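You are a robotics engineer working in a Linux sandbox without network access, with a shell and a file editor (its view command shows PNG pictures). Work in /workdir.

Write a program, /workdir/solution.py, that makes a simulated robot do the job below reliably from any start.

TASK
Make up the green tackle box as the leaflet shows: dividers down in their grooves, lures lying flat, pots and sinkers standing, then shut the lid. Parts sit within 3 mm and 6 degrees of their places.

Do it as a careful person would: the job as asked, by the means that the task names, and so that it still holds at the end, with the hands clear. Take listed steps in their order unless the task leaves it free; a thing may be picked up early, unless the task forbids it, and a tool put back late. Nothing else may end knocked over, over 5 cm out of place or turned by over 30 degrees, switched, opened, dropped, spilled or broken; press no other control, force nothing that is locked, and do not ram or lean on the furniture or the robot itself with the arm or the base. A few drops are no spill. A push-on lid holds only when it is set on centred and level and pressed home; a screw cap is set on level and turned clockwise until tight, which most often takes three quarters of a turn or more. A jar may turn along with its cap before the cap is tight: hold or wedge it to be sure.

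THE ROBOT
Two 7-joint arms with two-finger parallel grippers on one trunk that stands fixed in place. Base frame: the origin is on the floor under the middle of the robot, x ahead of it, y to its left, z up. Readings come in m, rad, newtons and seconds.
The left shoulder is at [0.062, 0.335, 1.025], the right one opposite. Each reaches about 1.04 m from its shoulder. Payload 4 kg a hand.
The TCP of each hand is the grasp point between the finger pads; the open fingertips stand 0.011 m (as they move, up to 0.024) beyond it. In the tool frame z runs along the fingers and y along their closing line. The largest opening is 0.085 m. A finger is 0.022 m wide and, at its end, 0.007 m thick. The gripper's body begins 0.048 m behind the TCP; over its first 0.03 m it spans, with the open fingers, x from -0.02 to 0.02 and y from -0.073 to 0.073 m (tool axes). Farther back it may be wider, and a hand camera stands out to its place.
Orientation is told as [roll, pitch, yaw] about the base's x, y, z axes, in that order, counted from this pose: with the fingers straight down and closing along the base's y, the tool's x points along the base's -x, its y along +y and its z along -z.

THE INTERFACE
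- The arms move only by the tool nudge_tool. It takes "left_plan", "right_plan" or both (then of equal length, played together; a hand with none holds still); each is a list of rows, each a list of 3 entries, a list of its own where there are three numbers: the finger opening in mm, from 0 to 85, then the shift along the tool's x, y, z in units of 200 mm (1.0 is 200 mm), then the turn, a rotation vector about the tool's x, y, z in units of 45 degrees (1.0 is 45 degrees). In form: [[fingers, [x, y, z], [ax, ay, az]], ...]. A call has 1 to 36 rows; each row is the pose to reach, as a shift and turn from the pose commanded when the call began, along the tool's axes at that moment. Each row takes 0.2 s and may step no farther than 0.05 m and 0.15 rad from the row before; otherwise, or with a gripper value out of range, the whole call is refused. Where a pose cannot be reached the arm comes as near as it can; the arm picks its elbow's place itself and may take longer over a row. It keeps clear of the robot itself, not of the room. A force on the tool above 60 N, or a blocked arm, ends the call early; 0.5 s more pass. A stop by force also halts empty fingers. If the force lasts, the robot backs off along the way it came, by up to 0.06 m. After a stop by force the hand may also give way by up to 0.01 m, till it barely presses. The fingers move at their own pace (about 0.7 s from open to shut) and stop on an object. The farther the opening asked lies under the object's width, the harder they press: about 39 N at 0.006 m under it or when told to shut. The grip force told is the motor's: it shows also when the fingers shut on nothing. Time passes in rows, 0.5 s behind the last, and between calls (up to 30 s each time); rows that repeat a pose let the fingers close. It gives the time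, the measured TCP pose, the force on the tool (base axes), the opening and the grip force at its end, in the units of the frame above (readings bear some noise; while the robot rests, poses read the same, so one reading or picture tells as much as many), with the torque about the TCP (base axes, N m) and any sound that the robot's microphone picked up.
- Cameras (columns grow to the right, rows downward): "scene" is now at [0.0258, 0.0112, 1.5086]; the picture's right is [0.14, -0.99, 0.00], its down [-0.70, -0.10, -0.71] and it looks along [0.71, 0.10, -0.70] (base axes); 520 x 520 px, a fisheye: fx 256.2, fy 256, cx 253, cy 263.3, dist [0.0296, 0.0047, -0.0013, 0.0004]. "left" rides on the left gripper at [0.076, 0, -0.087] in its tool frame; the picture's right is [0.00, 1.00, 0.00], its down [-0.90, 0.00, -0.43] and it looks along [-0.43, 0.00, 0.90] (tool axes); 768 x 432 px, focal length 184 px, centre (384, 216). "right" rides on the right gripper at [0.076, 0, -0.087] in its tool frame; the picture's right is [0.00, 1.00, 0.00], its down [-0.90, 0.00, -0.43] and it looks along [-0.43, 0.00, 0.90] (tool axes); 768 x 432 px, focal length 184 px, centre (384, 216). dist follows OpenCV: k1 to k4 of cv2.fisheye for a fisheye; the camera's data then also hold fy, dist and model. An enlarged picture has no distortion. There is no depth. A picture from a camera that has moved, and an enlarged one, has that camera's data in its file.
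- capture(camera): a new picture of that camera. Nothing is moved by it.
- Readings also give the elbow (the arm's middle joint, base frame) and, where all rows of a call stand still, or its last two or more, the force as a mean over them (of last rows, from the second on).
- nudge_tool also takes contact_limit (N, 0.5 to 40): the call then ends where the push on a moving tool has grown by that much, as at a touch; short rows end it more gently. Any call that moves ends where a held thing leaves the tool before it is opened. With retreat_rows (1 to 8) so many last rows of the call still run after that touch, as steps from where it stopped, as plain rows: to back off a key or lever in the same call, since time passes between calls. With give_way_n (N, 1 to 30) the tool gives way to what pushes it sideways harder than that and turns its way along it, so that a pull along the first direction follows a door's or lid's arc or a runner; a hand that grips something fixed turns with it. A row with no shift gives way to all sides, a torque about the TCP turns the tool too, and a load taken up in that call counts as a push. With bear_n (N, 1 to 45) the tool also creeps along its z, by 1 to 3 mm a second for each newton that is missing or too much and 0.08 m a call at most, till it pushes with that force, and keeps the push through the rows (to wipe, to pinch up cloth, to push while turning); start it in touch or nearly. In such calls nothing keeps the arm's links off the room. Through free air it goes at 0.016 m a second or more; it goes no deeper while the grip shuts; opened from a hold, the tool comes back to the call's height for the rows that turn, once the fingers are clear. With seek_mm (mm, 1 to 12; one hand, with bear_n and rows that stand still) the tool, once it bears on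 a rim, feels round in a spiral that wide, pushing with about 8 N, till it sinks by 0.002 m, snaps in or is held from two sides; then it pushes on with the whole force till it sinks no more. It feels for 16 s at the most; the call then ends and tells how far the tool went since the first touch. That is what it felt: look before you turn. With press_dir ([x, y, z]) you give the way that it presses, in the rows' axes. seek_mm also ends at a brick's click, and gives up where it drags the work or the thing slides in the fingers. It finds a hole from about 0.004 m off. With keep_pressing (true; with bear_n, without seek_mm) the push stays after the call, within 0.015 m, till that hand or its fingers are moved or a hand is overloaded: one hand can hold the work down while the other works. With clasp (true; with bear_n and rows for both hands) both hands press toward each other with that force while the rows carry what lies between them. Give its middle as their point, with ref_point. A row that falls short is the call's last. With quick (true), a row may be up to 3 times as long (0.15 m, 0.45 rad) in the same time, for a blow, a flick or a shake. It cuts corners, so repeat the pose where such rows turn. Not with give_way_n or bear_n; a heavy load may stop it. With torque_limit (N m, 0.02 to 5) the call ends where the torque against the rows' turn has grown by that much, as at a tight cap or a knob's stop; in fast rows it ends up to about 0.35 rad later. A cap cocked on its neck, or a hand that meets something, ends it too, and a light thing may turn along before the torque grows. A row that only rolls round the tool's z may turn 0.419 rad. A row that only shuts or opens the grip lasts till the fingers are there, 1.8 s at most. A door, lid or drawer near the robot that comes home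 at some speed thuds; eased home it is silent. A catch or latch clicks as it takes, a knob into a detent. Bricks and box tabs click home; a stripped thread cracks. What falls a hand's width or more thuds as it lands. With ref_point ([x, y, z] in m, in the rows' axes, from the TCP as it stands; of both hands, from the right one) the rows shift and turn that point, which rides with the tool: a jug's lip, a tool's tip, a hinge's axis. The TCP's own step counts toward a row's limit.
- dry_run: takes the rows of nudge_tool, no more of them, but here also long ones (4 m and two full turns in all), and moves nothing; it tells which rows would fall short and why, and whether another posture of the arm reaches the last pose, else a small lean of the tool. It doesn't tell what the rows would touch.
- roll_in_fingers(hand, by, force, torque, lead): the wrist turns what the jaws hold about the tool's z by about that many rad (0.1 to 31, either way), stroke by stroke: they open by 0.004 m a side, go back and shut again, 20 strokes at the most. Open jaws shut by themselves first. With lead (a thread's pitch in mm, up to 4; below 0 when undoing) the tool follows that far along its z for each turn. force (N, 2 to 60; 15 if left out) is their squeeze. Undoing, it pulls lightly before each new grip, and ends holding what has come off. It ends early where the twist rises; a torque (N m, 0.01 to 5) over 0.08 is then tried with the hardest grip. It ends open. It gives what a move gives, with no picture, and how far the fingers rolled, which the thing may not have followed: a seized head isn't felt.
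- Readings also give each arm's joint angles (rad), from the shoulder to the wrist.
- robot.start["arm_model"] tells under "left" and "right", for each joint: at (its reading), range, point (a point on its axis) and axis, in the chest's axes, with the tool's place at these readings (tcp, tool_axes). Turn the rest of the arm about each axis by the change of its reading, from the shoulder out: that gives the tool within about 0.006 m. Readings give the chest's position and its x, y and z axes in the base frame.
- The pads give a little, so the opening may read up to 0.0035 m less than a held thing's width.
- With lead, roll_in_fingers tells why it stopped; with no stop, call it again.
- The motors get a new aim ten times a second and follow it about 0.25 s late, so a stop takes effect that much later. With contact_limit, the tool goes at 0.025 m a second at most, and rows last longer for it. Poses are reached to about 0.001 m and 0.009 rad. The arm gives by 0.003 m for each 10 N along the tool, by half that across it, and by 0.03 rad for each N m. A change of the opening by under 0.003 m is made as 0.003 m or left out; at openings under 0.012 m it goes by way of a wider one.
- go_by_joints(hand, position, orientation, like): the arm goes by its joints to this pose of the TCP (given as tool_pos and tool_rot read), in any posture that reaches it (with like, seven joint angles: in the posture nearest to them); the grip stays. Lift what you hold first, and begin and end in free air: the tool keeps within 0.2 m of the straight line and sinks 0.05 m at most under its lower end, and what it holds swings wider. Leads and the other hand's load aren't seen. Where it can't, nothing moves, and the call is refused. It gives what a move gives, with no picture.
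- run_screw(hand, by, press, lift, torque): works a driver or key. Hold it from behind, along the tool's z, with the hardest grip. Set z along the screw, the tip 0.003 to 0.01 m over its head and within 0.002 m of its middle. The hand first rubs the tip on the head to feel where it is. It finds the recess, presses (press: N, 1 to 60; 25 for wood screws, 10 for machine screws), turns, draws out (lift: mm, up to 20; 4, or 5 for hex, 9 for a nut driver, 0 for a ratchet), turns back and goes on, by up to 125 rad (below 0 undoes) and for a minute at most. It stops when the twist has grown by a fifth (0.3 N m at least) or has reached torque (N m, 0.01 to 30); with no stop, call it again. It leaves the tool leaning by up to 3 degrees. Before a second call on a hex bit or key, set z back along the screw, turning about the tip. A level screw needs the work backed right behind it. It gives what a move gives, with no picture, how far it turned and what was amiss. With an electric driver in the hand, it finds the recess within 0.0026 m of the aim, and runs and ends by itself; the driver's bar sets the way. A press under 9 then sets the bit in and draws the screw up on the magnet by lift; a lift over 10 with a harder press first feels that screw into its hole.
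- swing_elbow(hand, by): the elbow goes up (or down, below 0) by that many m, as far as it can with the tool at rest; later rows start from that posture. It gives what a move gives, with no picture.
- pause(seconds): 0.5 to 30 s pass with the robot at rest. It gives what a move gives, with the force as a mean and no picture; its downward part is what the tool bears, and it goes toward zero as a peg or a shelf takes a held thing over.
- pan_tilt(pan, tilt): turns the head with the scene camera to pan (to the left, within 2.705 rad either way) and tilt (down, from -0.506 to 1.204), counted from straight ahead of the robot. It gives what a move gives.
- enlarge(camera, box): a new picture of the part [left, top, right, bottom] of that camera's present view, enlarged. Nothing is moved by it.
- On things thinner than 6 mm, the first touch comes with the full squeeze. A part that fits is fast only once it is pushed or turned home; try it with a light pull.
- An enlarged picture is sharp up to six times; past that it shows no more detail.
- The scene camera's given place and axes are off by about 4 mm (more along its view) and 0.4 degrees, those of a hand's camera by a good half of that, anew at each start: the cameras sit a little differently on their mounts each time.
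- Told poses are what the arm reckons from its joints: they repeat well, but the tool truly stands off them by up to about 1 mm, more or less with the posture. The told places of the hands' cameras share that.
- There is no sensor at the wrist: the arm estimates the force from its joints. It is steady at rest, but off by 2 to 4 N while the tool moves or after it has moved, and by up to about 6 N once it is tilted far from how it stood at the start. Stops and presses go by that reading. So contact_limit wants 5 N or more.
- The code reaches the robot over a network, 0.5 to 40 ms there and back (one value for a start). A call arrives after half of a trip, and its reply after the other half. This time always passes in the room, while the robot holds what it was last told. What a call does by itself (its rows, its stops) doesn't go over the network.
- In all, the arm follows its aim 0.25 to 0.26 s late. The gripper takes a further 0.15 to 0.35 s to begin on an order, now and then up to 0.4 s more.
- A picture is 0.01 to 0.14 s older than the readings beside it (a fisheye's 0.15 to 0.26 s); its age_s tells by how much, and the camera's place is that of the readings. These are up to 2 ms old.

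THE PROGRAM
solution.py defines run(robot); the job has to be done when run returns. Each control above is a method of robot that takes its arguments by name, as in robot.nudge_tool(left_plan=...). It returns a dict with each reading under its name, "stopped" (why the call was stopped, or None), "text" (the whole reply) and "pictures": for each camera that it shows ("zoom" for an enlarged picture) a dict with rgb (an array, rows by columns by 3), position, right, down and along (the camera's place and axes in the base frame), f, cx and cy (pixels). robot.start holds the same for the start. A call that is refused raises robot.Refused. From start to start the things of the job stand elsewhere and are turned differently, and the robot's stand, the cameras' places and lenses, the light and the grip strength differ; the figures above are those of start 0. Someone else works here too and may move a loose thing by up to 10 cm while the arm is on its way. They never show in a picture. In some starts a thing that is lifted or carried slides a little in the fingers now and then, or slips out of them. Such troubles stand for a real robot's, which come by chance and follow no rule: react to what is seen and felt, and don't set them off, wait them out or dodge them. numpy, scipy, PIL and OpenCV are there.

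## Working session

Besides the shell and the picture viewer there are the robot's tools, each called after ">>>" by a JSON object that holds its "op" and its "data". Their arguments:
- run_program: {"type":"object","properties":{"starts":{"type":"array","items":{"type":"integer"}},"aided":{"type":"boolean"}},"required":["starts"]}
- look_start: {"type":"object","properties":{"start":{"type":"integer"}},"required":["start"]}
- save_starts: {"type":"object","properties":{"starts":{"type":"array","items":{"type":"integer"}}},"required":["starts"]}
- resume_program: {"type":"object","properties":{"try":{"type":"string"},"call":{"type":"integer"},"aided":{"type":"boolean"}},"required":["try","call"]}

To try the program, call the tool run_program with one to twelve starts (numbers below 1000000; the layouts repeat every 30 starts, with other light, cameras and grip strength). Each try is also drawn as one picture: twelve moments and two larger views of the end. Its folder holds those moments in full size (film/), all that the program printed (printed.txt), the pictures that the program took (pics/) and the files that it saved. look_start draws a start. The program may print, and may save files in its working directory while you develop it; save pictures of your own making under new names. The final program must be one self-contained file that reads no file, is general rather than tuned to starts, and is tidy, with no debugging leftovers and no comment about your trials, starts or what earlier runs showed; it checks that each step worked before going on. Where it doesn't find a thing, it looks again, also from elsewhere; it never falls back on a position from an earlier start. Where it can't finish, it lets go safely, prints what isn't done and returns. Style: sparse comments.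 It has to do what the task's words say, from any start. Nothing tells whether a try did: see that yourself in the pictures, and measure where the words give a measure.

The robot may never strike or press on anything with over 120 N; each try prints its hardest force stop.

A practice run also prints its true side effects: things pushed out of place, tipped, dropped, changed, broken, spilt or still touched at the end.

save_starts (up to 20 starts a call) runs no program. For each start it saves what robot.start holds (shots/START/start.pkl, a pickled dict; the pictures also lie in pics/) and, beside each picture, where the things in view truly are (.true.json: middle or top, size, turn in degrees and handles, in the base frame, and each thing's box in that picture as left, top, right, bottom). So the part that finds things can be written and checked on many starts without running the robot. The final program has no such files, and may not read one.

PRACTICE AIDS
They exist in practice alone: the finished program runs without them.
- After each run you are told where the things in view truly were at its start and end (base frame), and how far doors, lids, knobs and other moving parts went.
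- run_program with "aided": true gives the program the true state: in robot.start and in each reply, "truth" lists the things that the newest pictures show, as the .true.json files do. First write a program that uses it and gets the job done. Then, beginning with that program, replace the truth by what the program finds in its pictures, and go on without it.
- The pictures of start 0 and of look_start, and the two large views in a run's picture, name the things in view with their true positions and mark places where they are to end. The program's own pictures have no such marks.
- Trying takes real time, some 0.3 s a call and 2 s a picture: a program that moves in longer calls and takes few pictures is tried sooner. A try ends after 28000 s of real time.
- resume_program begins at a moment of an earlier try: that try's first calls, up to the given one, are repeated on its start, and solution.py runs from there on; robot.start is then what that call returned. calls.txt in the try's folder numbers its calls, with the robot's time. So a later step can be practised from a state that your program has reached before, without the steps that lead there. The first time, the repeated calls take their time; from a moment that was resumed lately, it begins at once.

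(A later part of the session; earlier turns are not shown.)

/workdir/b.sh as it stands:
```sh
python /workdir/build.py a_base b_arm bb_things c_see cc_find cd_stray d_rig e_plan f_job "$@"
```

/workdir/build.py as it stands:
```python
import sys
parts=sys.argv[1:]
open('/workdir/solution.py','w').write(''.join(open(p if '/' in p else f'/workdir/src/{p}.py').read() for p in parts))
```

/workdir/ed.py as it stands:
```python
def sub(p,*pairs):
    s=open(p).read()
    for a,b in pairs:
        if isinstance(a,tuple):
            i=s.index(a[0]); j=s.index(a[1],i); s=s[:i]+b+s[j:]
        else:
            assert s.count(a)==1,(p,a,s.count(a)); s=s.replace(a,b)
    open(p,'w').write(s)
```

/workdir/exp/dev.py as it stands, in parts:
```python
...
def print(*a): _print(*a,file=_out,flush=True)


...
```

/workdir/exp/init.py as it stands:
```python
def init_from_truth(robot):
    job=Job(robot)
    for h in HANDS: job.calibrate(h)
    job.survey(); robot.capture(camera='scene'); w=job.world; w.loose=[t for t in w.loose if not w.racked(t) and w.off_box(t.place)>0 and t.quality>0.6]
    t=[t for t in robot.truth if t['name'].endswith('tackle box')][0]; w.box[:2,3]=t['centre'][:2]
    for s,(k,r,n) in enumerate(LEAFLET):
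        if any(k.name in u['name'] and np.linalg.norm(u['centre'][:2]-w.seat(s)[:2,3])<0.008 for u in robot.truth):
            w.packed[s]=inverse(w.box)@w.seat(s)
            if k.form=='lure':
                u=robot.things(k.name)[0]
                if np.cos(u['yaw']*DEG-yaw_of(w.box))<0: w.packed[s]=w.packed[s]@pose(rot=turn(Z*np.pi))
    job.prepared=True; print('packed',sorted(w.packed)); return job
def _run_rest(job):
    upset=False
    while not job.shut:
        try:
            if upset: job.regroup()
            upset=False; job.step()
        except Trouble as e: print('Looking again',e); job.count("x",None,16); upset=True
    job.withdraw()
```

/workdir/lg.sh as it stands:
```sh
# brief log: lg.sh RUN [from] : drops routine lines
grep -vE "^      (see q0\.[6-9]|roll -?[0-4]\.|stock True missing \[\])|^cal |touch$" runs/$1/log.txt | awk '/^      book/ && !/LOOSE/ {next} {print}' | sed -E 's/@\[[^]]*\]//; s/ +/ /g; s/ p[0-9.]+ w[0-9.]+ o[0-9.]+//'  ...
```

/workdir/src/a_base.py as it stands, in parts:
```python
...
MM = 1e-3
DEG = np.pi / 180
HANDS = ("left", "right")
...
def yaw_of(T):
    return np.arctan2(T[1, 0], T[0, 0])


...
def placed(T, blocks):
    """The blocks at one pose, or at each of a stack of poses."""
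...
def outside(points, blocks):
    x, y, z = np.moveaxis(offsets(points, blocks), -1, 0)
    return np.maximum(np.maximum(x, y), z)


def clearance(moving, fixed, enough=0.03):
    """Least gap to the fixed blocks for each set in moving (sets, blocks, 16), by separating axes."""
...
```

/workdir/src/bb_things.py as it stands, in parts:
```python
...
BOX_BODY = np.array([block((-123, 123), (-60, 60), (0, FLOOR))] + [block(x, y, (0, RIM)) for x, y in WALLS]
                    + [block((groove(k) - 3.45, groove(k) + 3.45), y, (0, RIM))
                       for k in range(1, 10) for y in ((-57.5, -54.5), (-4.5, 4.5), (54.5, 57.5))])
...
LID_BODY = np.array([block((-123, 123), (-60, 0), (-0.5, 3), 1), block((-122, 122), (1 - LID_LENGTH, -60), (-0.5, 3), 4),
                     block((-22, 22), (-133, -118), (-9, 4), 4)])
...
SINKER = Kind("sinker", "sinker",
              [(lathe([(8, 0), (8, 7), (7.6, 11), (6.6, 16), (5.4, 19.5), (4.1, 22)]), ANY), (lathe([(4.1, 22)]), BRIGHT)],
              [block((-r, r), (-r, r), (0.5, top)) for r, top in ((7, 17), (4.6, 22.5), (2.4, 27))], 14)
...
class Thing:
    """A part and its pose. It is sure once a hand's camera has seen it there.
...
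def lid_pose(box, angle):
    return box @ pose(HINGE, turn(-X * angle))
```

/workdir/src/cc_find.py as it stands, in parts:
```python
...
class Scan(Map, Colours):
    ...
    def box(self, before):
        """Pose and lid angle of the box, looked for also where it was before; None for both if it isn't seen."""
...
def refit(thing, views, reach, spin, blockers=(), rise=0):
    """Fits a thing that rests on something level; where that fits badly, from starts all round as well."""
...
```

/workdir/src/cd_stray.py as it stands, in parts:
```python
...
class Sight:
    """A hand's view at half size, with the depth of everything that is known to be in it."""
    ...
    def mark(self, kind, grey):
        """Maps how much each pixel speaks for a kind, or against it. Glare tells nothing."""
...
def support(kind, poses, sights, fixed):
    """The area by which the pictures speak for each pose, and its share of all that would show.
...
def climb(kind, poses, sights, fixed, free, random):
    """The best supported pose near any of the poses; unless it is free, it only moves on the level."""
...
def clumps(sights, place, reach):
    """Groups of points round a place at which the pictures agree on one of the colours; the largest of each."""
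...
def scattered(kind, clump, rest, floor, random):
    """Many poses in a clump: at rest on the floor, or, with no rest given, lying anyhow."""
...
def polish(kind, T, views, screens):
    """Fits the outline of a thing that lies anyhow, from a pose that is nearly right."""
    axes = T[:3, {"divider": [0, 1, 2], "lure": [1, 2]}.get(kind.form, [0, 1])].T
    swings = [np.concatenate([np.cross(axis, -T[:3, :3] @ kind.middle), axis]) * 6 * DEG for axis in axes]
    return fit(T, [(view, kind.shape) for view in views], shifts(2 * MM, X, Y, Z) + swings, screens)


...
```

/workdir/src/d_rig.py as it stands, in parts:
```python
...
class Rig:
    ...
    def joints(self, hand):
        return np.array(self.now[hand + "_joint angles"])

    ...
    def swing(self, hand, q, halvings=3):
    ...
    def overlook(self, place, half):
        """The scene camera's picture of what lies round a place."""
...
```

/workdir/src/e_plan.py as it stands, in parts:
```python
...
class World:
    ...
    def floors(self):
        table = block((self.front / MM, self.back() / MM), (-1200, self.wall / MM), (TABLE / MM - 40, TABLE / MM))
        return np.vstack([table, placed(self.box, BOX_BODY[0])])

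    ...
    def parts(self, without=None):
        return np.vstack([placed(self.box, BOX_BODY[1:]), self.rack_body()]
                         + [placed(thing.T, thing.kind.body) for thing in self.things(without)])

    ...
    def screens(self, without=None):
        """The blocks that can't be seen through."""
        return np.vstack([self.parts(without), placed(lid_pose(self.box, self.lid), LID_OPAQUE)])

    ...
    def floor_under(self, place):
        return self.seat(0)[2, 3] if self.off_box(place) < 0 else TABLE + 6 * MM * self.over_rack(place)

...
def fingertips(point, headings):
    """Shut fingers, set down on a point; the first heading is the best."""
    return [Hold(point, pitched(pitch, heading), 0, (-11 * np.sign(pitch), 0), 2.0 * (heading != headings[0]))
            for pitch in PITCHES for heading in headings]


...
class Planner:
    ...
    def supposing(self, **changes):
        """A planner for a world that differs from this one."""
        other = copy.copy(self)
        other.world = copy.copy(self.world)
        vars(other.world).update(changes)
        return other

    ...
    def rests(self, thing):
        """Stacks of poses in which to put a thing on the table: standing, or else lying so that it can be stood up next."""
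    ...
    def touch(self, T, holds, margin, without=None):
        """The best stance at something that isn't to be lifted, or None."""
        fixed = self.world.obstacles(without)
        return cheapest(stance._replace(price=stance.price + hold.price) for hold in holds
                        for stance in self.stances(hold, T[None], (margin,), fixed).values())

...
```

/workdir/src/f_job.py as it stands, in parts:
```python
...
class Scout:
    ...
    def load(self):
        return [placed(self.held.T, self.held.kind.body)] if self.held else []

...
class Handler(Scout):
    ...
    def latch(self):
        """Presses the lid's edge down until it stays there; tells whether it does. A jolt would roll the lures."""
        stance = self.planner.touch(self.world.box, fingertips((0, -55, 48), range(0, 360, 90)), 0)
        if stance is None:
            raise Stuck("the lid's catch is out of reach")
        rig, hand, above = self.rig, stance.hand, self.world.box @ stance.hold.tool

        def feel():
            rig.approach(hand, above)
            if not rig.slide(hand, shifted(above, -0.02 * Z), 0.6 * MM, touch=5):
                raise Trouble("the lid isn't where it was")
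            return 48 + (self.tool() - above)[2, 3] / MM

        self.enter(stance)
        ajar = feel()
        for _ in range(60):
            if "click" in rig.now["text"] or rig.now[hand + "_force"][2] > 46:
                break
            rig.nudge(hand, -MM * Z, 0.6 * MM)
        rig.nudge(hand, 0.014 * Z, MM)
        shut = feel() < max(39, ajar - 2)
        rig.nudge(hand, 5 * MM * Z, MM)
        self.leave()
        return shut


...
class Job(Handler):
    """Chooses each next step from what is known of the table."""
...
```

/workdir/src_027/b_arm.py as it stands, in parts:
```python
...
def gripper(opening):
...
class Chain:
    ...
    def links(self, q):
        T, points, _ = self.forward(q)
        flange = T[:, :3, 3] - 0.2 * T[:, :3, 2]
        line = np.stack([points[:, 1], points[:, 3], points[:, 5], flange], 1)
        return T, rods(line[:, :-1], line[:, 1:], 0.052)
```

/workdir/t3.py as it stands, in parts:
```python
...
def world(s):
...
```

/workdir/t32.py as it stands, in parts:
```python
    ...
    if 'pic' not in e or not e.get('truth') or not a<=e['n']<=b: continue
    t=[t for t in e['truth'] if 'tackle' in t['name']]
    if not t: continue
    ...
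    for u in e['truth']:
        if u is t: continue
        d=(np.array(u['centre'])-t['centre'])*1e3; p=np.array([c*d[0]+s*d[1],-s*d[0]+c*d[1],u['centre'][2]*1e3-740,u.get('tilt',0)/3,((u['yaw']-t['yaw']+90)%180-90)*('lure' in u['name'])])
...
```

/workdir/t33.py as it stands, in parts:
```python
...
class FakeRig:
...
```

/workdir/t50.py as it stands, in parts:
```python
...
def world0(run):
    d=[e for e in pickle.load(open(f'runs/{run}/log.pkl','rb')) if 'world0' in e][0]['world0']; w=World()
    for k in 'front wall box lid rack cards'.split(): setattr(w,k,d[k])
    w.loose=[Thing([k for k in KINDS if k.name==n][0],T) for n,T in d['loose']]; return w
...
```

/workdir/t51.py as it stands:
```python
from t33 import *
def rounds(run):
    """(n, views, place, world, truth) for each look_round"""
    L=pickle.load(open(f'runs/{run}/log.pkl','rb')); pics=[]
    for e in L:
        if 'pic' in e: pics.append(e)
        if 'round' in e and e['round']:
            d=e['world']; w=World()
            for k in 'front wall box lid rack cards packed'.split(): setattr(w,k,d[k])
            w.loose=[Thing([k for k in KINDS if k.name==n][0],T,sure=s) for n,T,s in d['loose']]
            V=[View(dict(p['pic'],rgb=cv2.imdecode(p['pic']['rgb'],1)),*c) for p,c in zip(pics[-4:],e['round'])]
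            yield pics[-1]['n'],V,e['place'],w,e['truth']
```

```bash
cd /workdir; W=130 sh lg.sh 053_start156 | grep -vE "^ *pinch|inspect$|survey" | sed -n '7,60p'; python t32.py 053_start156 0 999 | grep sinke | cut -c1-200 | tail
```

```text
 locate sinker [111. 42. 13.] t102 q0.63 err [0. 3. 1.] t101 2.0s
 book 13 [-0.4 1.6 11. ] -0.0 q0.63 LOOSE
[53 1594s] clear sinker box[111. 42. 13.] tilt102
[53 1594s] coax sinker box[111. 42. 13.] tilt102 left lean0 [ 0.02 0.013 -0. ]
 tip [106.6 37.9 21. ] F [-1.3 -0.2 3.1] x axis [-1. -0. -0.] True
 tip [106. 37.8 20.8] F [-1. -1.7 6.2] x axis [-1. -0. -0.] False
 tip [85.3 27.7 19.4] F [0.5 2. 4.3] x axis [-1. -0. -0.] False
 tip [85.6 27.1 23.4] F [0.2 0.5 0.3] x axis [-1. -0. -0.] False
 locate sinker [101. 42. 11.] t101 q0.59 err [-0. 1. -1.] t92 4.4s
 locate sinker [101. 42. 11.] t101 q0.56 err [-1. 1. -1.] t92 3.7s
 book 13 [-10.3 2.1 9.4] -0.0 q0.56 LOOSE
[83 1681s] clear sinker box[101. 42. 11.] tilt101
[83 1681s] coax sinker box[101. 42. 11.] tilt101 right lean0 [0.004 0.013 0. ]
 tip [99.8 37.1 19.8] F [-0.1 -0.1 -0.2] x axis [ 0. -1. -0.] True
 tip [99.8 37.5 19.7] F [-0.3 -0.3 1.8] x axis [ 0. -1. 0.] False
 tip [96.8 29.5 20.1] F [-0.9 -1.3 1.6] x axis [-0. -1. -0.] True
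 tip [97.5 30.6 22.5] F [ 1.1 1.9 -1.2] x axis [-0. -1. -0.] False
 locate sinker [101. 42. 11.] t101 q0.59 err [-0. 2. -1.] t92 4.5s
 locate sinker [101. 42. 11.] t101 q0.56 err [-1. 2. -1.] t92 3.7s
 book 13 [-10.2 2. 9.4] -0.0 q0.56 LOOSE
[112 1764s] clear sinker box[101. 42. 11.] tilt101
[112 1764s] coax sinker box[101. 42. 11.] tilt101 right lean0 [0.004 0.013 0. ]
 tip [100.4 37.5 20.1] F [ 0.5 0.5 -0.1] x axis [ 0. -1. 0.] True
 tip [100. 37.6 20.1] F [ 0.9 -0.6 4. ] x axis [ 0. -1. 0.] False
 tip [95.6 27.8 20. ] F [2.1 4.8 3.8] x axis [ 0. -1. -0.] False
 tip [94.8 26.1 22.6] F [1.2 0.6 1.4] x axis [ 0. -1. 0.] False
 locate sinker [101. 42. 11.] t101 q0.62 err [ 1. 2. -1.] t94 5.3s
 locate sinker [100. 43. 11.] t101 q0.47 err [ 2. 1. -1.] t94 2.3s
 book 13 [-9.1 2.3 9.4] -0.0 q0.47 LOOSE
[141 1847s] clear sinker box[100. 43. 11.] tilt101
[141 1847s] coax sinker box[100. 43. 11.] tilt101 right lean0 [0.005 0.014 0. ]
 tip [100.3 37.3 20.4] F [0. 0.4 1.7] x axis [ 0. -1. 0.] True
 tip [100.4 37.9 20.2] F [1.8 2.7 6.6] x axis [ 0. -1. 0.] False
 tip [95.8 27. 20.6] F [1.9 4. 8.8] x axis [-0. -1. -0.] False
 tip [94.3 26.2 22.4] F [0.2 1.2 1.1] x axis [-0. -1. -0.] False
 locate sinker [101. 42. 11.] t101 q0.65 err [0. 1. 0.] t99 5.5s
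 locate sinker [101. 42. 11.] t101 q0.59 err [0. 1. 0.] t99 2.3s
 book 13 [-10.1 2.3 9.4] -0.0 q0.59 LOOSE
[170 1929s] clear sinker box[101. 42. 11.] tilt101
[170 1929s] coax sinker box[101. 42. 11.] tilt101 right lean0 [0.005 0.013 0. ]
 tip [101.9 38.4 20.4] F [1.3 2.4 1.1] x axis [ 0. -1. -0.] True
 tip [101.6 38.4 20.4] F [1.4 1.5 4.1] x axis [ 0. -1. -0.] False
 tip [97.7 29.9 21.8] F [1.4 0.4 0.8] x axis [ 0. -1. -0.] True
 tip [97.7 30.1 27.1] F [-1.3 2. -0.9] x axis [ 0. -1. -0.] False
 locate sinker [102. 43. 11.] t101 q0.62 err [ 1. 2. -1.] t93 4.0s
 locate sinker [102. 43. 11.] t101 q0.56 err [ 0. 2. -1.] t93 2.2s
 book 13 [-11.2 3.6 9.4] -0.0 q0.56 LOOSE
Traceback (most recent call last):
 File "solution.py", line 2603, in run
 main(robot); report(robot,JOBS[-1])
 ~~~~^^^^^^^
 File "solution.py", line 2650, in main
 _run_rest(job)
 ~~~~~~~~~^^^^^
4 ['calibrate', 'cal'] BOX [0.421, -0.011] -173.0 | minno -71,30,z12 t3 y0 | poppe 72,-30,z12 t3 y-1 | crank -12,-30,z12 t3 y0 | shot 1,28,z17 t0 y0 | swive 48,29,z17 t0 y-0 | bead -71,-31,z17 t0 y0 |Traceback (most recent call last):
  File "/workdir/t32.py", line 13, in <module>
    d=(np.array(u['centre'])-t['centre'])*1e3; p=np.array([c*d[0]+s*d[1],-s*d[0]+c*d[1],u['centre'][2]*1e3-740,u.get('tilt',0)/3,((u['yaw']-t['yaw']+90)%180-90)*('lure' in u['name'])])
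                                                                                                                                   ~^^^^^^^
KeyError: 'yaw'
```

```bash
cd /workdir; tail -3 runs/053_start156/log.txt | cut -c1-150; cat > /tmp/e.py <<'E'
import sys; sys.path.insert(0,'/workdir')
from ed import sub
sub('src/f_job.py',
('''        stance = self.planner.touch(self.world.box, fingertips((0, -55, 48), range(0, 360, 90)), 0)
''','''        stance = self.planner.supposing(lid=0).touch(self.world.box, fingertips((0, -55, 48), range(0, 360, 90)), 0)
'''))
E
python /tmp/e.py
sed -i "s/if u is t: continue/if u is t or 'yaw' not in u: continue/; s/if 'tackle' in t\['name'\]/if t['name'].endswith('tackle box')/" t32.py
cat > t98.py <<'E'
from t80 import *
run=sys.argv[1]; kind=SINKER; lo,hi=eval(sys.argv[2])
for n,V,place,w,tr in rounds(run):
    if lo<=n<=hi and np.linalg.norm(V[0].eye-place)<0.2 and V[0].f>600:
        u=min([t for t in tr if 'sinker' in t['name']],key=lambda t:np.linalg.norm(place-t['centre'])); c=np.array(u['centre'])
        if np.linalg.norm(c-place)>0.03: continue
        sights=[Sight(v,w) for v in V]
        grey=np.median(np.vstack([s.log[s.bare] for s in sights]+[sights[0].log[0]]),axis=0)
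        for s in sights: s.mark(kind,grey)
        best=[]
        for cl in clumps(sights,place,0.024):
            middle,random=cl.mean(0),np.random.default_rng(0); floor=w.floor_under(middle); fixed=np.vstack([w.floors(),w.parts()]); fixed=fixed[outside(middle,fixed)<0.03]
            for rest,price in kind.rests[1:]+[(None,0.17)]:
                free=rest is None
                T=climb(kind,scattered(kind,cl,rest,floor,random),sights,fixed,free,random)
                a=np.ravel(support(kind,T[None],sights,fixed))
                T2,q=polish(kind,T,V,[w.screens()]) if free else refit(Thing(kind,T),V,2.5*MM,8*DEG,[w.screens()])
                t=Thing(kind,T2); e=np.linalg.norm(t.place-c)/MM
                if e<8: best.append(f"{'F' if free else 'R'} e{e:.0f} t{t.tilt/DEG:.0f} a{a[0]:.0f}/{a[1]:.2f}->{np.ravel(support(kind,T2[None],sights,fixed))[0]:.0f} q{q:.2f}")
        print(n,f"t{u['tilt']}",' | '.join(best[:4]),flush=True)
E
python t98.py 051_start156 "(610,1060)"
```

```text
                                      ^^^^^^^^^^^^^^^^^^^^^^^^^^^^^
<run_path>.Stuck: dev time limit

622 t101 R e3 t101 a45/0.54->42 q0.52 | R e2 t101 a45/0.54->36 q0.51 | F e7 t49 a71/0.69->41 q0.31
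640 t101 R e3 t101 a46/0.62->18 q0.40 | F e1 t68 a68/0.66->47 q0.36 | R e3 t101 a47/0.62->18 q0.40 | F e7 t117 a65/0.66->49 q0.37
691 t101 R e3 t101 a53/0.71->21 q0.33 | F e3 t108 a54/0.75->41 q0.39
724 t101 R e3 t101 a52/0.70->23 q0.35 | F e4 t106 a53/0.68->45 q0.37
752 t101 R e3 t101 a59/0.75->26 q0.31 | F e4 t108 a60/0.77->54 q0.28
780 t101 R e2 t101 a67/0.63->48 q0.56 | F e3 t102 a62/0.60->51 q0.65
809 t101 R e3 t101 a50/0.62->15 q0.33 | F e5 t101 a53/0.74->40 q0.33
857 t101 R e3 t101 a51/0.68->32 q0.37 | F e7 t105 a52/0.67->25 q0.26
866 t101 R e2 t101 a54/0.53->50 q0.56 | F e7 t119 a54/0.75->14 q0.30
903 t101 R e5 t101 a57/0.70->31 q0.37
928 t101 R e4 t101 a56/0.64->34 q0.35 | F e4 t113 a58/0.76->33 q0.24
937 t101 R e2 t101 a53/0.61->45 q0.54 | F e4 t115 a51/0.74->14 q0.39
965 t101 R e2 t101 a56/0.58->48 q0.53 | F e3 t101 a56/0.54->48 q0.64
982 t101 R e2 t101 a56/0.57->44 q0.51 | F e4 t115 a53/0.72->41 q0.35
999 t101 R e2 t101 a53/0.58->44 q0.53 | F e4 t110 a49/0.71->11 q0.42
1027 t101 R e3 t101 a48/0.72->30 q0.38 | F e3 t113 a49/0.66->30 q0.33
1036 t101 R e2 t101 a54/0.69->38 q0.38 | F e2 t54 a67/0.57->34 q0.36
```

```bash
cd /workdir; W=120 sh lg.sh 051_start161 | grep -vE "^ *pinch|survey|^ book [0-9]+ .*q0.[0-9]+ $" | sed -n '/slip\|left the tool/,$p' | sed 's/ like[0-9.na]*//g' | head -130
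```

```text
 [545 693s] stopped in row 4 (left hand): the held thing left the tool
Looking again: stopped in row 4 (left hand): the held thing left the tool; the commanded pose is now the measured one
 stock True missing ['white popper'] lid 125 sin0.72 ora0.52 gre0.79 red0.84 sin0.87 sin0.58
[553 698s] inspect
 locate orange crank [ -4. -21. 12.] t0 q0.87 err [ 0. 1. -0.] t178 3.7s
 locate white popper [ 73. -39. 12.] t0 q0.86 err [ 1. 1. -0.] t25 3.6s
 locate green minnow [-72. 26. 12.] t0 q0.78 err [-0. -0. 0.] t25 2.2s
 locate red bead pot [-76. -37. 17.] t0 q0.85 err [ 1. -0. -1.] t0 4.3s
 locate sinker [-86. 21. 26.] t130 q0.50 err [-34. 117. 12.] t0 5.9s
 locate orange crank [ -4. -20. 12.] t0 q0.57 err [-1. -0. -0.] t178 1.8s
 locate white popper [ 73. -39. 12.] t0 q0.86 er
 locate green minnow [-72. 26. 12.] t0 q0.78 err [-0. -0. 0.] t25 3.0s
 locate red bead pot [-76. -37. 17.] t0 q0.85 err [ 1. -0. -1.] t0 6.9s
 locate sinker [-86. 21. 26.] t130 q0.50 err [-34. 117. 12.] t0 6.2s
 locate white popper [ 72. -39. 12.] t0 q0.60 err [ 1. 0. -0.] t25 4.1s
 locate green minnow
 locate red bead pot [-76. -37. 17.] t0 q0.85 err [ 1. -0. -1.] t0 3.3s
 locate sinker [-86. 21. 26.] t130 q0.50 err [-34. 117. 12.] t0 6.3s
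 locate green minnow [-72. 26. 12.] t0 q0.78 err [-0. -0. 0.] t25 2.2s
 locate sinker [-86. 21. 26.] t130 q0.50 err [-34. 117. 12.] t0 6.1s
 locate green minnow [-72. 25. 12.] t0 q0.52 err [ 0. -0. 0.] t25 5.7s
 locate sinker [36. 12. 16.] t31 q0.51 err [-108
 locate sinker -
 locate sinker [36. 12. 16.] t31 q0.51 err [-108. 214. 2.] t0 7.6s
 book 6 [8.1 9.7 0. ] 17.4 q0.57 LOOSE
 book 7 [ 0.4 -9.8 0. ] 22.0 q0.60 LOOSE
 book 11 [-3.5 -7.5 0. ] 0.0 q0.85 LOOSE
 book 8 [-0.4 -4.4 0. ] 0.2 q0.52 LOOSE
[598 865s] search [0.584 0.152 0.75 ]
 locate sinker -
 book 6 [8.1 9.7 0. ] 17.4 q0.57 LOOSE
 book 7 [ 0.4 -9.8 0. ] 22.0 q0.60 LOOSE
 book 11 [-3.5 -7.5 0. ] 0.0 q0.85 LOOSE
 book 8 [-0.4 -4.4 0. ] 0.2 q0.52 LOOSE
[606 887s] confirm sinker tilt101
 locate sinker [-197. 74. 12.] t0 q0.66 err [ 1. -1. -2.] t0 3.7s
[617 914s] clear red bead pot box[-76. -37. 17.]
 book 11 [-3.5 -7.5 0. ] 0.0 q0.85 LOOSE
[617 914s] take white popper box[ 72. -39. 12.] left lean0
[621 953s] inspect
 locate orange crank [ -5. -21. 12.] t0 q0.87 err [ 0. 1. -0.] t178 3.7s
 locate white popper [ 69. -36. 13.] t9 q0.70 err [ 0. -4. 1.] t25 3.5s
 locate green minnow [-74. 26. 12.] t0 q0.79 err [-0. -0. 0.] t25 4.0s
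 locate red bead pot [-77. -37. 17.] t0 q0.84 err [ 1. -0. -1.] t0 4.5s
 locate orange crank [ -5. -20. 12.] t0 q0.55 err [-0. 0. -0.] t178 3.1s
 locate white popper [ 66. -37. 17.] t17 q0.59 e
 locate green minnow [-74. 26. 12.] t0 q0.79 err [-0. -0. 0.] t25 3.7s
 locate red bead pot [-77. -37. 17.] t0 q0.84 err [ 1. -0. -1.] t0 4.4s
 locate white popper [ 66. -37. 17.] t17 q0.59 err [ 3. -6. 5.] t25 2.8s
 locate green minnow [-74. 26. 12.] t0 q0.79 err [-0. -0. 0.] t25 3.8s
 locate green minnow [-72. 26. 12.] t0 q0.49 err [-1. 1. 0.] t25 2.9s
 locate white popper [ 66. -37. 17.] t17 q0.59 e
 locate white popper [ 71. -39. 12.] t0 q0.57 err [ 1. -0. -0.] t25 4.9s
 book 0 [-1.1 0.8 -0
 book 6 [6.9 9.4 0. ] 17.2 q0.55 LOOSE
 book 11 [-4.9 -7.5 0. ] 0.0 q0.84 LOOSE
 book 8 [-0.3 -3.6 0. ] 0.4 q0.49 LOOSE
 book 7 [-0.8 -9.5 0. ] 20.5 q0.57 LOOSE
[657 1070s] clear red bead pot box[-77. -37. 17.]
 book 11 [-4.9 -7.5 0. ] 0.0 q0.84 LOOSE
[657 1070s] take white popper box[ 71. -39. 12.] left lean0
 see q0.58 [ 0.7 -2.3] t25
[667 1112s] put left p-0.0 w22 o31 lean0
 roll -21.0
[682 1130s] inspect
Looking again: the box has moved
[699 1155s] inspect
 locate orange crank [ -5. -21. 12.] t0 q0.85 err [ 1. 1. -0.] t178 1.6s
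 locate green minnow [-74. 24. 12.] t0 q0.75 err [-0. -0. 0.] t25 2.5s
 locate red bead pot [-75. -39. 17.] t0 q0.82 err [ 1. -0. -0.] t0 3.8s
 locate orange crank [ -5. -20. 12.] t0 q0.67 err [-0. 1. -0.] t178 2.4s
 locate green minnow [-74. 24. 12.] t0 q0.75 err
 locate red bead pot [-75. -39. 17.] t0 q0.82 err [ 1. -0. -0.] t0 3.5s
 locate green minnow [-74. 24. 12.] t0 q0.75 err [-0. -0. 0.] t25 2.3s
 locate green minnow [-74. 24. 12.] t0 q0.55 err [ 0. -0. 0.] t25 1.8s
 book 0 [-1. 0.3 -0.6] 0.2 q0.89 
 book 6 [7.5 9.5 0. ] 16.0 q0.67 LOOSE
 book 11 [-3.3 -9.6 0. ] 0.0 q0.82 LOOSE
 book 8 [-1.8 -5.4 0. ] -1.5 q0.55 LOOSE
[725 1229s] flatten white popper
 roll -28.0
 roll -7.9
 roll -14.7
 roll -13.6
 see q0.55 [0.8 1.4] t25
 roll -28.0
 roll -28.0
 roll -15.5
 roll -13.5
 roll -13.7
 roll -28.0
 roll -14.1
 roll -14.4
 roll -13.7
 see q0.59 [-0.1 -0.4] t25
 roll -28.0
[806 1301s] clear red bead pot box[-75. -39. 17.]
 book 11 [-3.3 -9.6 0. ] 0.0 q0.82 LOOSE
[806 1301s] take green minnow box[-74. 24. 12.] right lean0
 blocked in pinch short [-0. -0.5 8.3] force [1. 0. 2.] tip [-81.4 27.1 18.9] w 23.7
Looking again: something is in the fingers' way
 stock True missing ['green minnow'] lid 125 sin0.72 sin0.66 whi0.70 ora0.67 red0.82 sin0.87
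[824 1340s] inspect
 locate orange crank [ -5. -21. 12.] t0 q0.85 err [ 1. 1. -0.] t178 1.6s
 locate green minnow [-74. 24. 12.] t0 q0.76 err [ 0. -1. 0.] t25 2.8s
 locate red bead pot [-76. -39. 17.] t0 q0.81 err [ 1. -0. -1.] t0 3.6s
 locate orange crank [ -5. -20. 12.] t0 q0.56 err [ 0. 1. -0.] t178 2.1s
 locate green minnow [-74. 24. 12.] t0 q0.76 err
 locate red bead pot [-76. -39. 17.] t0 q0.81 err [ 1. -0. -1.] t0 3.7s
 locate green minnow [-74. 24. 12.] t0 q0.76 err [ 0. -1. 0.] t25 2.9s
 locate green minnow [-74. 24. 12.] t0 q0.53 err [ 0. -0. 0.] t25 2.6s
 book 0 [-1.
 book 6 [7.3 9.4 0. ] 16.4 q0.56 LOOSE
 book 11 [-3.6 -9.7 0. ] 0.0 q0.81 LOOSE
 book 8 [-1.7 -5.6 0. ] -0.8 q0.53 LOOSE
[852 1420s] clear red bead pot box[-76. -39. 17.]
 book 11 [-3.6 -9.7 0. ] 0.0 q0.81 LOOSE
[852 1420s] take green minnow box[-74. 24. 12.] right lean0
[867 1466s] put right p-0.5 w20 o29 lean0
 [868 1468s] stopped (right hand): the held thing left the tool
Looking again: stopped (right hand): the held thing left the tool; the commanded pose is now the measured one
 stock True missing ['green minnow'] lid 125 sin0.72 sin0.66 whi0.70 ora0.56 red0.81 sin0.86
[876 1472s] inspect
 locate orange crank [ -5. -21. 12.] t0 q0.86 err [ 1. 1. -0.] t178 2.1s
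 locate green minnow [-82. 46. 12.] t0 q0.59 err [-1. -3. -1.] t76 2.6s
 locate red bead pot [-75. -39. 17.] t0 q0.83 err [ 1. -0. -0.] t0 3.1s
 locate orange crank [ -4. -20. 12.] t0 q0.62 err [ 0. 1. -0.] t178 1.8s
 locate green minnow [-82. 46. 12.] t0 q0.59 err
 locate red bead pot [-75. -39. 17.] t0 q0.83 err [ 1. -0. -0.] t0 3.4s
 locate green minnow [-82. 46. 12.] t0 q0.59 err [-1. -3. -1.] t76 2.6s
```

```bash
cd /workdir; python t32.py 051_start161 0 560 | cut -c1-250 | tail -22; W=140 sh lg.sh 051_start161 | grep -vE "^ *pinch|survey|^ book [0-9]+ .*q0.[0-9]+ $" | sed 's/ like[0-9.na]*//g' | sed -n '/^\[2[0-9][0-9] /,/^\[553 /p' | grep -v locate | tail -50
```

```text
4 ['calibrate', 'cal'] BOX [0.609, 0.071] 128.0
239 ['see_box', 'see_box'] crank -13,-28,z49 t3 y-1
249 ['see_box', 'see_box'] crank -13,-29,z12 t3 y-1
274 ['see_box', 'see_box'] poppe 71,-30,z12 t3 y-1
296 ['see_box', 'see_box'] minno -73,32,z48 t3 y-1
302 ['see_box', 'see_box'] minno -73,27,z11 t25 y-3
314 ['see', 'g'] minno -73,30,z12 t2 y-4
318 ['see', 'g'] minno -73,29,z12 t9 y-4
327 ['see', 'g'] minno -74,31,z12 t3 y-4
352 ['see_box', 'see_box'] minno -73,29,z12 t3 y0
384 ['see_box', 'see_box'] shot -1,30,z17 t0 y-0
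429 ['see_box', 'see_box'] swive 48,30,z17 t0 y-0
464 ['see_box', 'see_box'] bead -73,-30,z17 t0 y0
469 ['see', 'g'] BOX [0.613, 0.078] 132.0 | minno -71,27,z11 t24 y-1 | poppe 73,-32,z13 t8 y-10 | crank -5,-20,z12 t178 y-17 | bead -75,-36,z17 t0 y0
471 ['see', 'g'] poppe 73,-37,z12 t25 y-9
548 ['scan', 'survey'] poppe 73,-39,z12 t25 y-22
[213 244s] take orange crank left p-0.4 w24 o41 lean0
[232 269s] put left lean0
[250 286s] take white popper left p-0.4 w22 o39 lean0
[261 304s] put left lean0
[275 320s] take green minnow left lean12
[286 335s] put left lean12
 roll -25.3
 book 8 [ 0.1 -2.1 0. ] 3.0 q0.64 LOOSE
[303 352s] flatten green minnow box[-72. 27. 12.]
 see q0.41 [-0.4 -1. ] t25
 roll -27.7
 roll -8.0
 roll -12.2
 roll -14.4
 book 8 [0.3 1.8 0. ] 4.8 q0.78 LOOSE
[334 378s] clear green minnow box[-72. 31. 12.]
[334 378s] shove green minnow box[-72. 31. 12.] left lean0
[353 398s] take yellow shot pot left lean40
[367 417s] put left lean40
[385 441s] take blue swivel pot right p-0.4 w28 o45 lean0
Looking again: the blue swivel pot isn't where it was
[400 458s] take blue swivel pot right p-0.5 w28 o45 lean0
[409 474s] put right lean0
[430 497s] take red bead pot left p-0.5 w28 o45 lean0
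[444 519s] put left lean0
[465 538s] take sinker right lean45
[481 564s] put right lean45
Looking again: the box has moved
[504 590s] set_down
[504 590s] put right lean45
[521 622s] inspect
 book 6 [7.4 8.1 0. ] 13.3 q0.52 LOOSE
 book 7 [ 0. -7.2 -0. ] 7.9 q0.79 LOOSE
 book 8 [-1.3 -3.7 0. ] 0.2 q0.79 LOOSE
 book 11 [-4.7 -7.4 0. ] 0.0 q0.84 LOOSE
[531 650s] clear red bead pot box[-77. -37. 17.]
 book 11 [-4.7 -7.4 0. ] 0.0 q0.84 LOOSE
[531 650s] take white popper box[ 72. -37. 12.] left lean21
 [545 693s] stopped in row 4 (left hand): the held thing left the tool
Looking again: stopped in row 4 (left hand): the held thing left the tool; the commanded pose is now the measured one
 stock True missing ['white popper'] lid 125 sin0.72 ora0.52 gre0.79 red0.84 sin0.87 sin0.58
[553 698s] inspect
```

```bash
cd /workdir; sed -n '455,472p' runs/051_start161/calls.txt; sed -n '/^\[444 /,/^\[504 /p' runs/051_start161/log.txt | cut -c1-200; ls runs/051_start161 runs/051_start161/film; grep -i -E "moved|someone|push" runs/051_start161/printed.txt | head
```

```text
455 529.5 s nudge_tool
456 530.2 s nudge_tool
457 531.0 s nudge_tool
458 531.7 s nudge_tool
459 532.4 s nudge_tool
460 534.4 s nudge_tool
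461 535.6 s nudge_tool
462 536.9 s nudge_tool
463 538.0 s nudge_tool
464 538.1 s enlarge
465 538.1 s enlarge
466 542.9 s go_by_joints
467 544.1 s nudge_tool
468 551.1 s go_by_joints
469 551.1 s enlarge
470 553.8 s nudge_tool
471 553.8 s enlarge
472 554.5 s nudge_tool
[444 519s] put left p2.4 w28 o30 lean0
      see q0.71 [0.4 0.5] t0
      book 11 [-0.1 -0.1  0. ] 0.0 q0.71 
[465 538s] take sinker@[ 0.563 -0.137  0.751] right p0.7 w16.3 o33.3 lean45
      see q0.71 [0.7 0.1] t0
      see q0.63 [0.6 0.1] t0
      pinch 10.8->16.5 23N [1. 1. 1.]
[481 564s] put right p3.3 w16.3 o20.3 lean45
Looking again: the box has moved
[490 580s] survey
      stock True missing [] lid 125 sin0.88 sin0.68 sin0.54
[504 590s] set_down
runs/051_start161:
calls.txt
film
film.png
log.pkl
log.txt
pics
printed.txt
solution.py

runs/051_start161/film:
00_0s.png
01_70s.png
02_152s.png
03_300s.png
04_567s.png
05_797s.png
06_996s.png
07_1375s.png
08_1904s.png
09_2354s.png
10_2756s.png
11_3038s.png
```

```bash
cd /workdir; cat > t99.py <<'E'
from t50 import *
run='051_start161'; L=pickle.load(open(f'runs/{run}/log.pkl','rb'))
E={e['n']:e for e in L if 'pic' in e}
w=world0(run); rig=FakeRig()
print('box',w.box[:2,3],yaw_of(w.box)/DEG,w.lid/DEG)
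for n in (465,469): print(n,[(t['centre'],t.get('yaw')) for t in E[n]['truth'] if 'tackle' in t['name']])
w.box[:2,3]=[0.609,0.071]
for h in HANDS:
    a,b=(np.array(E[n]['read'][h+'_joint angles']) for n in (465,469)); print(h,a,b,E[465]['read'][h+'_width'],E[469]['read'][h+'_width'])
    ch=rig.chains[h]; T,l=ch.links(np.linspace(a,b,41)); G=placed(T,gripper(E[469]['read'][h+'_width']/MM))
    lid=placed(lid_pose(w.box,w.lid),LID_BODY); lid[:,3]=0 if False else lid[:,3]
    print(' lid gap',np.round(clearance(np.concatenate([l,G],1),lid,0.2)/MM).astype(int))
    print(' box gap',np.round(clearance(np.concatenate([l,G],1),placed(w.box,BOX_BODY),0.2)/MM).astype(int))
    print(' z',np.round(T[::5,:3,3],2).tolist())
E
python t99.py; for d in runs/04[89]_* runs/051_*; do echo -n "${d#runs/}: "; python t32.py ${d#runs/} 0 9999 | grep -o "^[0-9]* \[[^]]*\] BOX [^|]*" | sed -E "s/\['([a-z_]*)'[^]]*\] BOX/\1/" | tr '\n' ';' | cut -c1-330; echo; done
```

```text
box [0.60416256 0.07382157] 128.11230046371466 125.00000000000001
465 [([0.61, 0.071, 0.757], 128.0)]
469 [([0.613, 0.078, 0.757], 132.0)]
left [ 0.447  1.098  0.012  0.634 -0.016  1.408 -0.143] [ 0.072 -0.003  0.072  1.454  0.     1.595 -0.143] 0.0297 0.0297
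 lid gap [ 89 100 108 118 128 138 147 151 157 165 173 180 188 195 200 200 200 200 200 200 200 200 200 200 200 200 200 200 200 200 200 200 200 200 200 200 200 200 200 200 200]
 box gap [ 59  72  84  96 108 120 131 142 154 165 175 186 196 200 200 200 200 200 200 200 200 200 200 200 200 200 200 200 200 200 200 200 200 200 200 200 200 200 200 200 200]
 z [[0.68, 0.03, 0.86], [0.67, 0.08, 0.92], [0.65, 0.12, 0.97], [0.63, 0.16, 1.02], [0.59, 0.2, 1.07], [0.55, 0.24, 1.11], [0.51, 0.28, 1.14], [0.46, 0.31, 1.16], [0.4, 0.33, 1.18]]
right [ 0.059  0.     0.061  1.45  -0.002  1.6    0.927] [ 0.236  0.628 -0.021  2.295  0.326 -0.571 -0.08 ] 0.0297 0.0336
 lid gap [200 200 200 200 200 200 200 200 200 200 200 200 200 200 200 200 157 153 150 144 134 127 117 107 103  97  92  85  79  72  64  57  48  39  31  27  24  27  28  29  29]
 box gap [200 200 200 200 200 200 200 200 200 200 200 200 200 200 200 200 200 200 200 200 200 200 200 200 200 200 200 157 150 143 137 131 126 121 117 113 109 107 104 103 102]
 z [[0.4, -0.33, 1.18], [0.46, -0.33, 1.12], [0.51, -0.32, 1.07], [0.55, -0.31, 1.01], [0.58, -0.29, 0.97], [0.59, -0.26, 0.92], [0.59, -0.22, 0.89], [0.58, -0.18, 0.86], [0.56, -0.14, 0.84]]
048_start132: 4 calibrate [0.54, 0.03] 179.0;90 see_box [0.54, 0.03] 180.0;150 see_box [0.539, 0.03] 179.0;

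048_start133: 4 calibrate [0.52, 0.037] -24.0;613 see_box [0.518, 0.038] -24.0 ;

048_start134: 4 calibrate [0.54, 0.082] -88.0;140 see_box [0.539, 0.081] -89.0;399 scan [0.537, 0.08] -89.0 ;611 see_box [0.536, 0.08] -90.0 ;745 scan [0.492, 0.08] -89.0 ;

048_start135: 4 calibrate [0.36, -0.029] -178.0;

048_start136: 4 calibrate [0.567, -0.003] 146.0;

048_start137: 4 calibrate [0.551, 0.071] -170.0;84 see_box [0.551, 0.072] -171.0;

048_start138: 4 calibrate [0.517, -0.046] -94.0;117 see_box [0.517, -0.048] -94.0;472 see_box [0.517, -0.05] -94.0 ;

048_start139: 4 calibrate [0.639, -0.026] 77.0;58 scan [0.662, -0.064] 76.0;

048_start140: 4 calibrate [0.536, -0.042] 155.0;300 see_box [0.535, -0.042] 156.0 ;452 see_box [0.535, -0.042] 155.0 ;651 see_box [0.535, -0.042] 156.0 ;

048_start141: 4 calibrate [0.515, 0.057] 177.0;120 see_box [0.515, 0.057] 176.0;

048_start142: 4 calibrate [0.572, 0.065] 76.0;

048_start143: 4 calibrate [0.457, 0.016] -76.0;726 see_box [0.458, 0.015] -75.0 ;1431 see_box [0.456, 0.015] -75.0;

049_start144: 4 calibrate [0.465, 0.064] -14.0;39 scan [0.487, 0.026] -14.0;

049_start145: 4 calibrate [0.363, 0.109] -16.0;54 scan [0.385, 0.071] -16.0;

049_start146: 4 calibrate [0.649, -0.089] 167.0;538 see_box [0.649, -0.09] 166.0 ;

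049_start147: 4 calibrate [0.539, 0.079] 90.0;38 scan [0.561, 0.042] 90.0;

049_start148: 4 calibrate [0.57, -0.032] 115.0;281 look_round [0.569, -0.032] 116.0 ;523 see_box [0.569, -0.032] 115.0;577 see_box [0.569, -0.032] 116.0;703 see_box [0.569, -0.032] 115.0 ;770 see_box [0.568, -0.032] 116.0 ;

049_start149: 4 calibrate [0.64, 0.04] 96.0;

049_start150: 4 calibrate [0.657, 0.117] -129.0;253 see_box [0.657, 0.119] -129.0 ;

049_start151: 4 calibrate [0.587, 0.086] -86.0;585 scan [0.51, 0.086] -87.0 ;759 scan [0.587, 0.086] -87.0 ;

049_start152: 4 calibrate [0.656, 0.035] 32.0;41 scan [0.612, 0.035] 32.0;

049_start153: 4 calibrate [0.482, -0.056] -129.0;

049_start154: 4 calibrate [0.381, 0.009] -71.0;127 see_box [0.382, 0.009] -70.0;288 see_box [0.381, 0.008] -71.0 ;362 scan [0.359, -0.029] -71.0;453 see_box [0.359, -0.029] -70.0 ;

049_start155: 4 calibrate [0.507, 0.006] -7.0;220 see_box [0.509, 0.006] -7.0;484 see_box [0.509, 0.006] -6.0 ;541 see_box [0.509, 0.006] -7.0 ;601 see_box [0.509, 0.006] -6.0 ;

051_start156: 4 calibrate [0.444, -0.05] -173.0;47 scan [0.422, -0.011] -173.0;452 see_box [0.42, -0.011] -173.0 ;

051_start158: 4 calibrate [0.48, 0.077] 5.0;634 see_box [0.479, 0.078] 4.0 ;

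051_start159: 4 calibrate [0.575, 0.03] -90.0;

051_start161: 4 calibrate [0.609, 0.071] 128.0;469 see [0.613, 0.078] 132.0 ;682 see [0.603, 0.072] 120.0 ;
```

```bash
cd /workdir; sed -n '660,684p' runs/051_start161/calls.txt | tr '\n' ';'; echo; sed -n '/^\[657 1070s\] take/,/^\[682 /p' runs/051_start161/log.txt | cut -c1-200; python t32.py 051_start161 640 700 | cut -c1-250; python t6.py 2>&1 | tail -3; cat t6.py
```

```text
660 1103.3 s enlarge;661 1105.8 s nudge_tool;662 1105.8 s enlarge;663 1106.6 s nudge_tool;664 1108.0 s nudge_tool;665 1109.3 s nudge_tool;666 1110.6 s nudge_tool;667 1111.7 s nudge_tool;668 1113.7 s go_by_joints;669 1114.9 s go_by_joints;670 1116.0 s go_by_joints;671 1117.1 s go_by_joints;672 1118.3 s go_by_joints;673 1119.4 s go_by_joints;674 1120.7 s go_by_joints;675 1122.0 s go_by_joints;676 1124.7 s nudge_tool;677 1125.4 s nudge_tool;678 1126.7 s nudge_tool;679 1127.8 s nudge_tool;680 1129.2 s nudge_tool;681 1130.3 s nudge_tool;682 1130.3 s enlarge;683 1132.2 s nudge_tool;684 1133.8 s go_by_joints;
[657 1070s] take white popper@[0.594 0.158 0.752] box[ 71. -39.  12.] left p2.5 w22 o31 lean0
      see q0.73 [0.5 0.5] t25
      see q0.58 [ 0.7 -2.3] t25
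      pinch 16.5->24.3 31N [2. 2. 2.]
[667 1112s] put left p-0.0 w22 o31 lean0
      see q0.72 [ 0.2 -0.3] t25
      roll -21.0
[682 1130s] inspect
641 ['look_round', 'look_round'] BOX [0.613, 0.078] 132.0 | minno -72,26,z11 t25 y0 | poppe 73,-39,z12 t25 y-22 | crank -5,-20,z12 t178 y-17 | shot -0,31,z17 t0 y-0 | swive 49,30,z17 t0 y-0 | bead -75,-36,z17 t0 y0
682 ['see', 'g'] BOX [0.603, 0.072] 120.0 | minno -73,24,z11 t25 y2 | bead -74,-39,z17 t0 y0
    c=int(sys.argv[1])
          ~~~~~~~~^^^
IndexError: list index out of range
from t0 import *
# usage: t6.py COLS RUN:a-b ... : hand pictures with their fits
ims=[]
for spec in sys.argv[2:]:
  r,ab=spec.split(':'); a,b=map(int,ab.split('-'))
  for e in load(r):
    if 'pic' not in e or not a<=e['n']<=b: continue
    im=(255*(e['pic']['rgb']/255.)**0.8).astype(np.uint8)
    for f in sorted(e.get('fits',[])[-3:],key=lambda f:f['q'])[-1:]:
        sh=f['shape']; sh=[k for k in KINDS if k.name==sh[0]][0].shape if isinstance(sh[0],str) else sh
        v=View(e['pic'],f['camera'],placed(toolpose(e['read'],e['cam']),gripper(e['read'][e['cam']+'_width']*1e3))); draw(v,[(f['T'],sh)],f['blockers'],im)
    cv2.putText(im,f"{r[9:]} {e['n']} {e['by'][0]} "+' '.join('%.2f'%f['q'] for f in e.get('fits',[])[-3:]),(5,25),0,0.8,(255,255,0),2); ims.append(im)
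c=int(sys.argv[1])
mont(ims,c,scale=min(1,1.86/c))
```

View /workdir/runs/051_start161/film/04_567s.png

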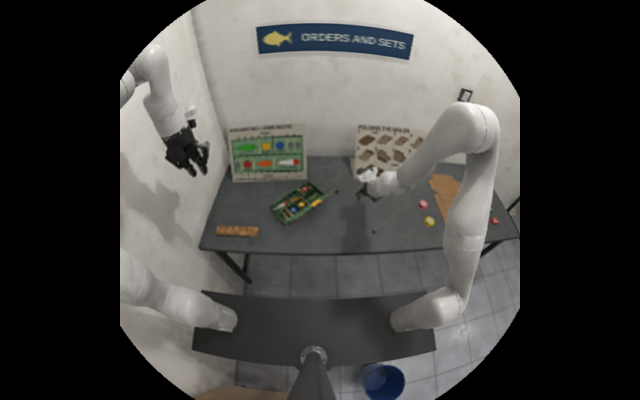

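```bash
cd /workdir; cat > exp/x.py <<'E'

def main(robot):
    job=Job(robot); rig=job.rig
    a=rig.joints('right'); b=np.array([0.236,0.628,-0.021,2.295,0.326,-0.571,-0.08]); ch=rig.chains['right']
    rig.overlook(np.array([0.55,0,0.8]),40)
    def show(s):
        r=robot.enlarge(camera='scene',box=[200,120,330,250])
        print(s,rig.joints('right').round(2),[(t['centre'],t.get('yaw')) for t in robot.truth if 'tackle' in t['name']],np.round(rig.now['right_force']))
    show(0)
    for s in STEPS:
        rig.swing('right',a+s*(b-a)); show(s)
    job.world.box=None
STEPS=(0.6,0.7,0.75,0.8,0.85,0.9,0.95,1)
E
sh b.sh exp/dev.py exp/init.py exp/x.py
```

```text
(no output)
```

>>> {"op": "resume_program", "data": {"try": "051_start161", "call": 467, "aided": true}}

```text
start 161: the program ran to its end; ended at 558 s after 23 calls; force stops 0; side effects: none; picture: runs/054_start161/film.png
truly, at the start (base frame, m): green tackle box middle [0.609, 0.071, 0.757], turned 128.0 degrees; box divider middle [0.449, 0.439, 0.761], turned -90.0 degrees; box divider middle [0.449, 0.405, 0.761], turned -90.0 degrees; box divider middle [0.449, 0.371, 0.761], turned -90.0 degrees; box divider middle [0.45, 0.337, 0.761], turned -90.0 degrees; box divider middle [0.45, 0.303, 0.761], turned -90.0 degrees; box divider middle [0.45, 0.269, 0.761], turned -90.0 degrees; green minnow lure middle [0.594, 0.454, 0.748], turned 27.0 degrees; white popper lure middle [0.597, 0.286, 0.748], turned 76.0 degrees; orange crank lure middle [0.681, 0.3, 0.748], turned -78.0 degrees; yellow shot pot middle [0.822, -0.015, 0.753], turned 19.0 degrees; blue swivel pot middle [0.439, -0.211, 0.753], turned -48.0 degrees; red bead pot middle [0.427, -0.116, 0.753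], turned 6.0 degrees; bell sinker middle [0.568, -0.142, 0.753], turned 139.0 degrees; bell sinker middle [0.688, -0.118, 0.753], turned -101.0 degrees; bell sinker middle [0.452, -0.274, 0.753], turned -142.0 degrees
truly, at the end (base frame, m): green tackle box middle [0.61, 0.071, 0.757], turned 128.0 degrees; box divider middle [0.601, 0.033, 0.759], turned -52.0 degrees; box divider middle [0.543, 0.109, 0.759], turned -52.0 degrees; box divider middle [0.663, 0.051, 0.759], turned -52.0 degrees; box divider middle [0.692, 0.013, 0.759], turned 128.0 degrees; box divider middle [0.618, 0.108, 0.759], turned -51.0 degrees; box divider middle [0.528, 0.128, 0.759], turned -52.0 degrees; green minnow lure middle [0.632, -0.004, 0.752], turned -52.0 degrees; white popper lure middle [0.59, 0.144, 0.752], turned -53.0 degrees; orange crank lure middle [0.641, 0.079, 0.752], turned -53.0 degrees; yellow shot pot middle [0.587, 0.052, 0.757], turned -83.0 degrees; blue swivel pot middle [0.557, 0.09, 0.757], turned 39.0 degrees; red bead pot middle [0.678, 0.032, 0.757], turned 37.0 degrees; bell sinker middle [0.568, -0.142, 0.753], turned 139.0 degrees; bell sinker middle [0.688, -0.118, 0.753], turned -101.0 degrees; bell sinker middle [0.452, -0.274, 0.753], turned -142.0 degrees
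```

```bash
cd /workdir; cat runs/054_start161/log.txt | cut -c1-170; sed -i 's/^STEPS=.*/STEPS=(1,)/' exp/x.py; sh b.sh exp/dev.py exp/init.py exp/x.py
```

```text
0 [ 0.06  0.    0.06  1.45 -0.    1.6   0.93] [([0.61, 0.071, 0.757], 128.0)] [0. 0. 0.]
0.6 [0.18 0.38 0.03 1.96 0.16 0.3  0.36] [([0.61, 0.071, 0.757], 128.0)] [ 1. -1.  2.]
0.7 [0.2  0.44 0.03 2.04 0.14 0.08 0.31] [([0.61, 0.071, 0.757], 128.0)] [ 1. -2.  2.]
0.75 [ 0.19  0.47 -0.    2.08  0.12 -0.02  0.3 ] [([0.61, 0.071, 0.757], 128.0)] [ 0. -0.  2.]
0.8 [ 0.2   0.5  -0.    2.12  0.31 -0.13  0.07] [([0.61, 0.071, 0.757], 128.0)] [ 2. -2.  0.]
0.85 [ 0.22  0.53  0.    2.17  0.28 -0.24  0.06] [([0.61, 0.071, 0.757], 128.0)] [ 1. -2.  3.]
0.9 [ 0.21  0.57 -0.02  2.21  0.27 -0.35  0.04] [([0.61, 0.071, 0.757], 128.0)] [ 1. -0.  1.]
0.95 [ 0.22  0.6  -0.03  2.25  0.3  -0.46 -0.02] [([0.61, 0.071, 0.757], 128.0)] [ 2. -1.  1.]
1 [ 0.23  0.62 -0.03  2.29  0.31 -0.56 -0.07] [([0.61, 0.071, 0.757], 128.0)] [ 3. -1.  1.]
```

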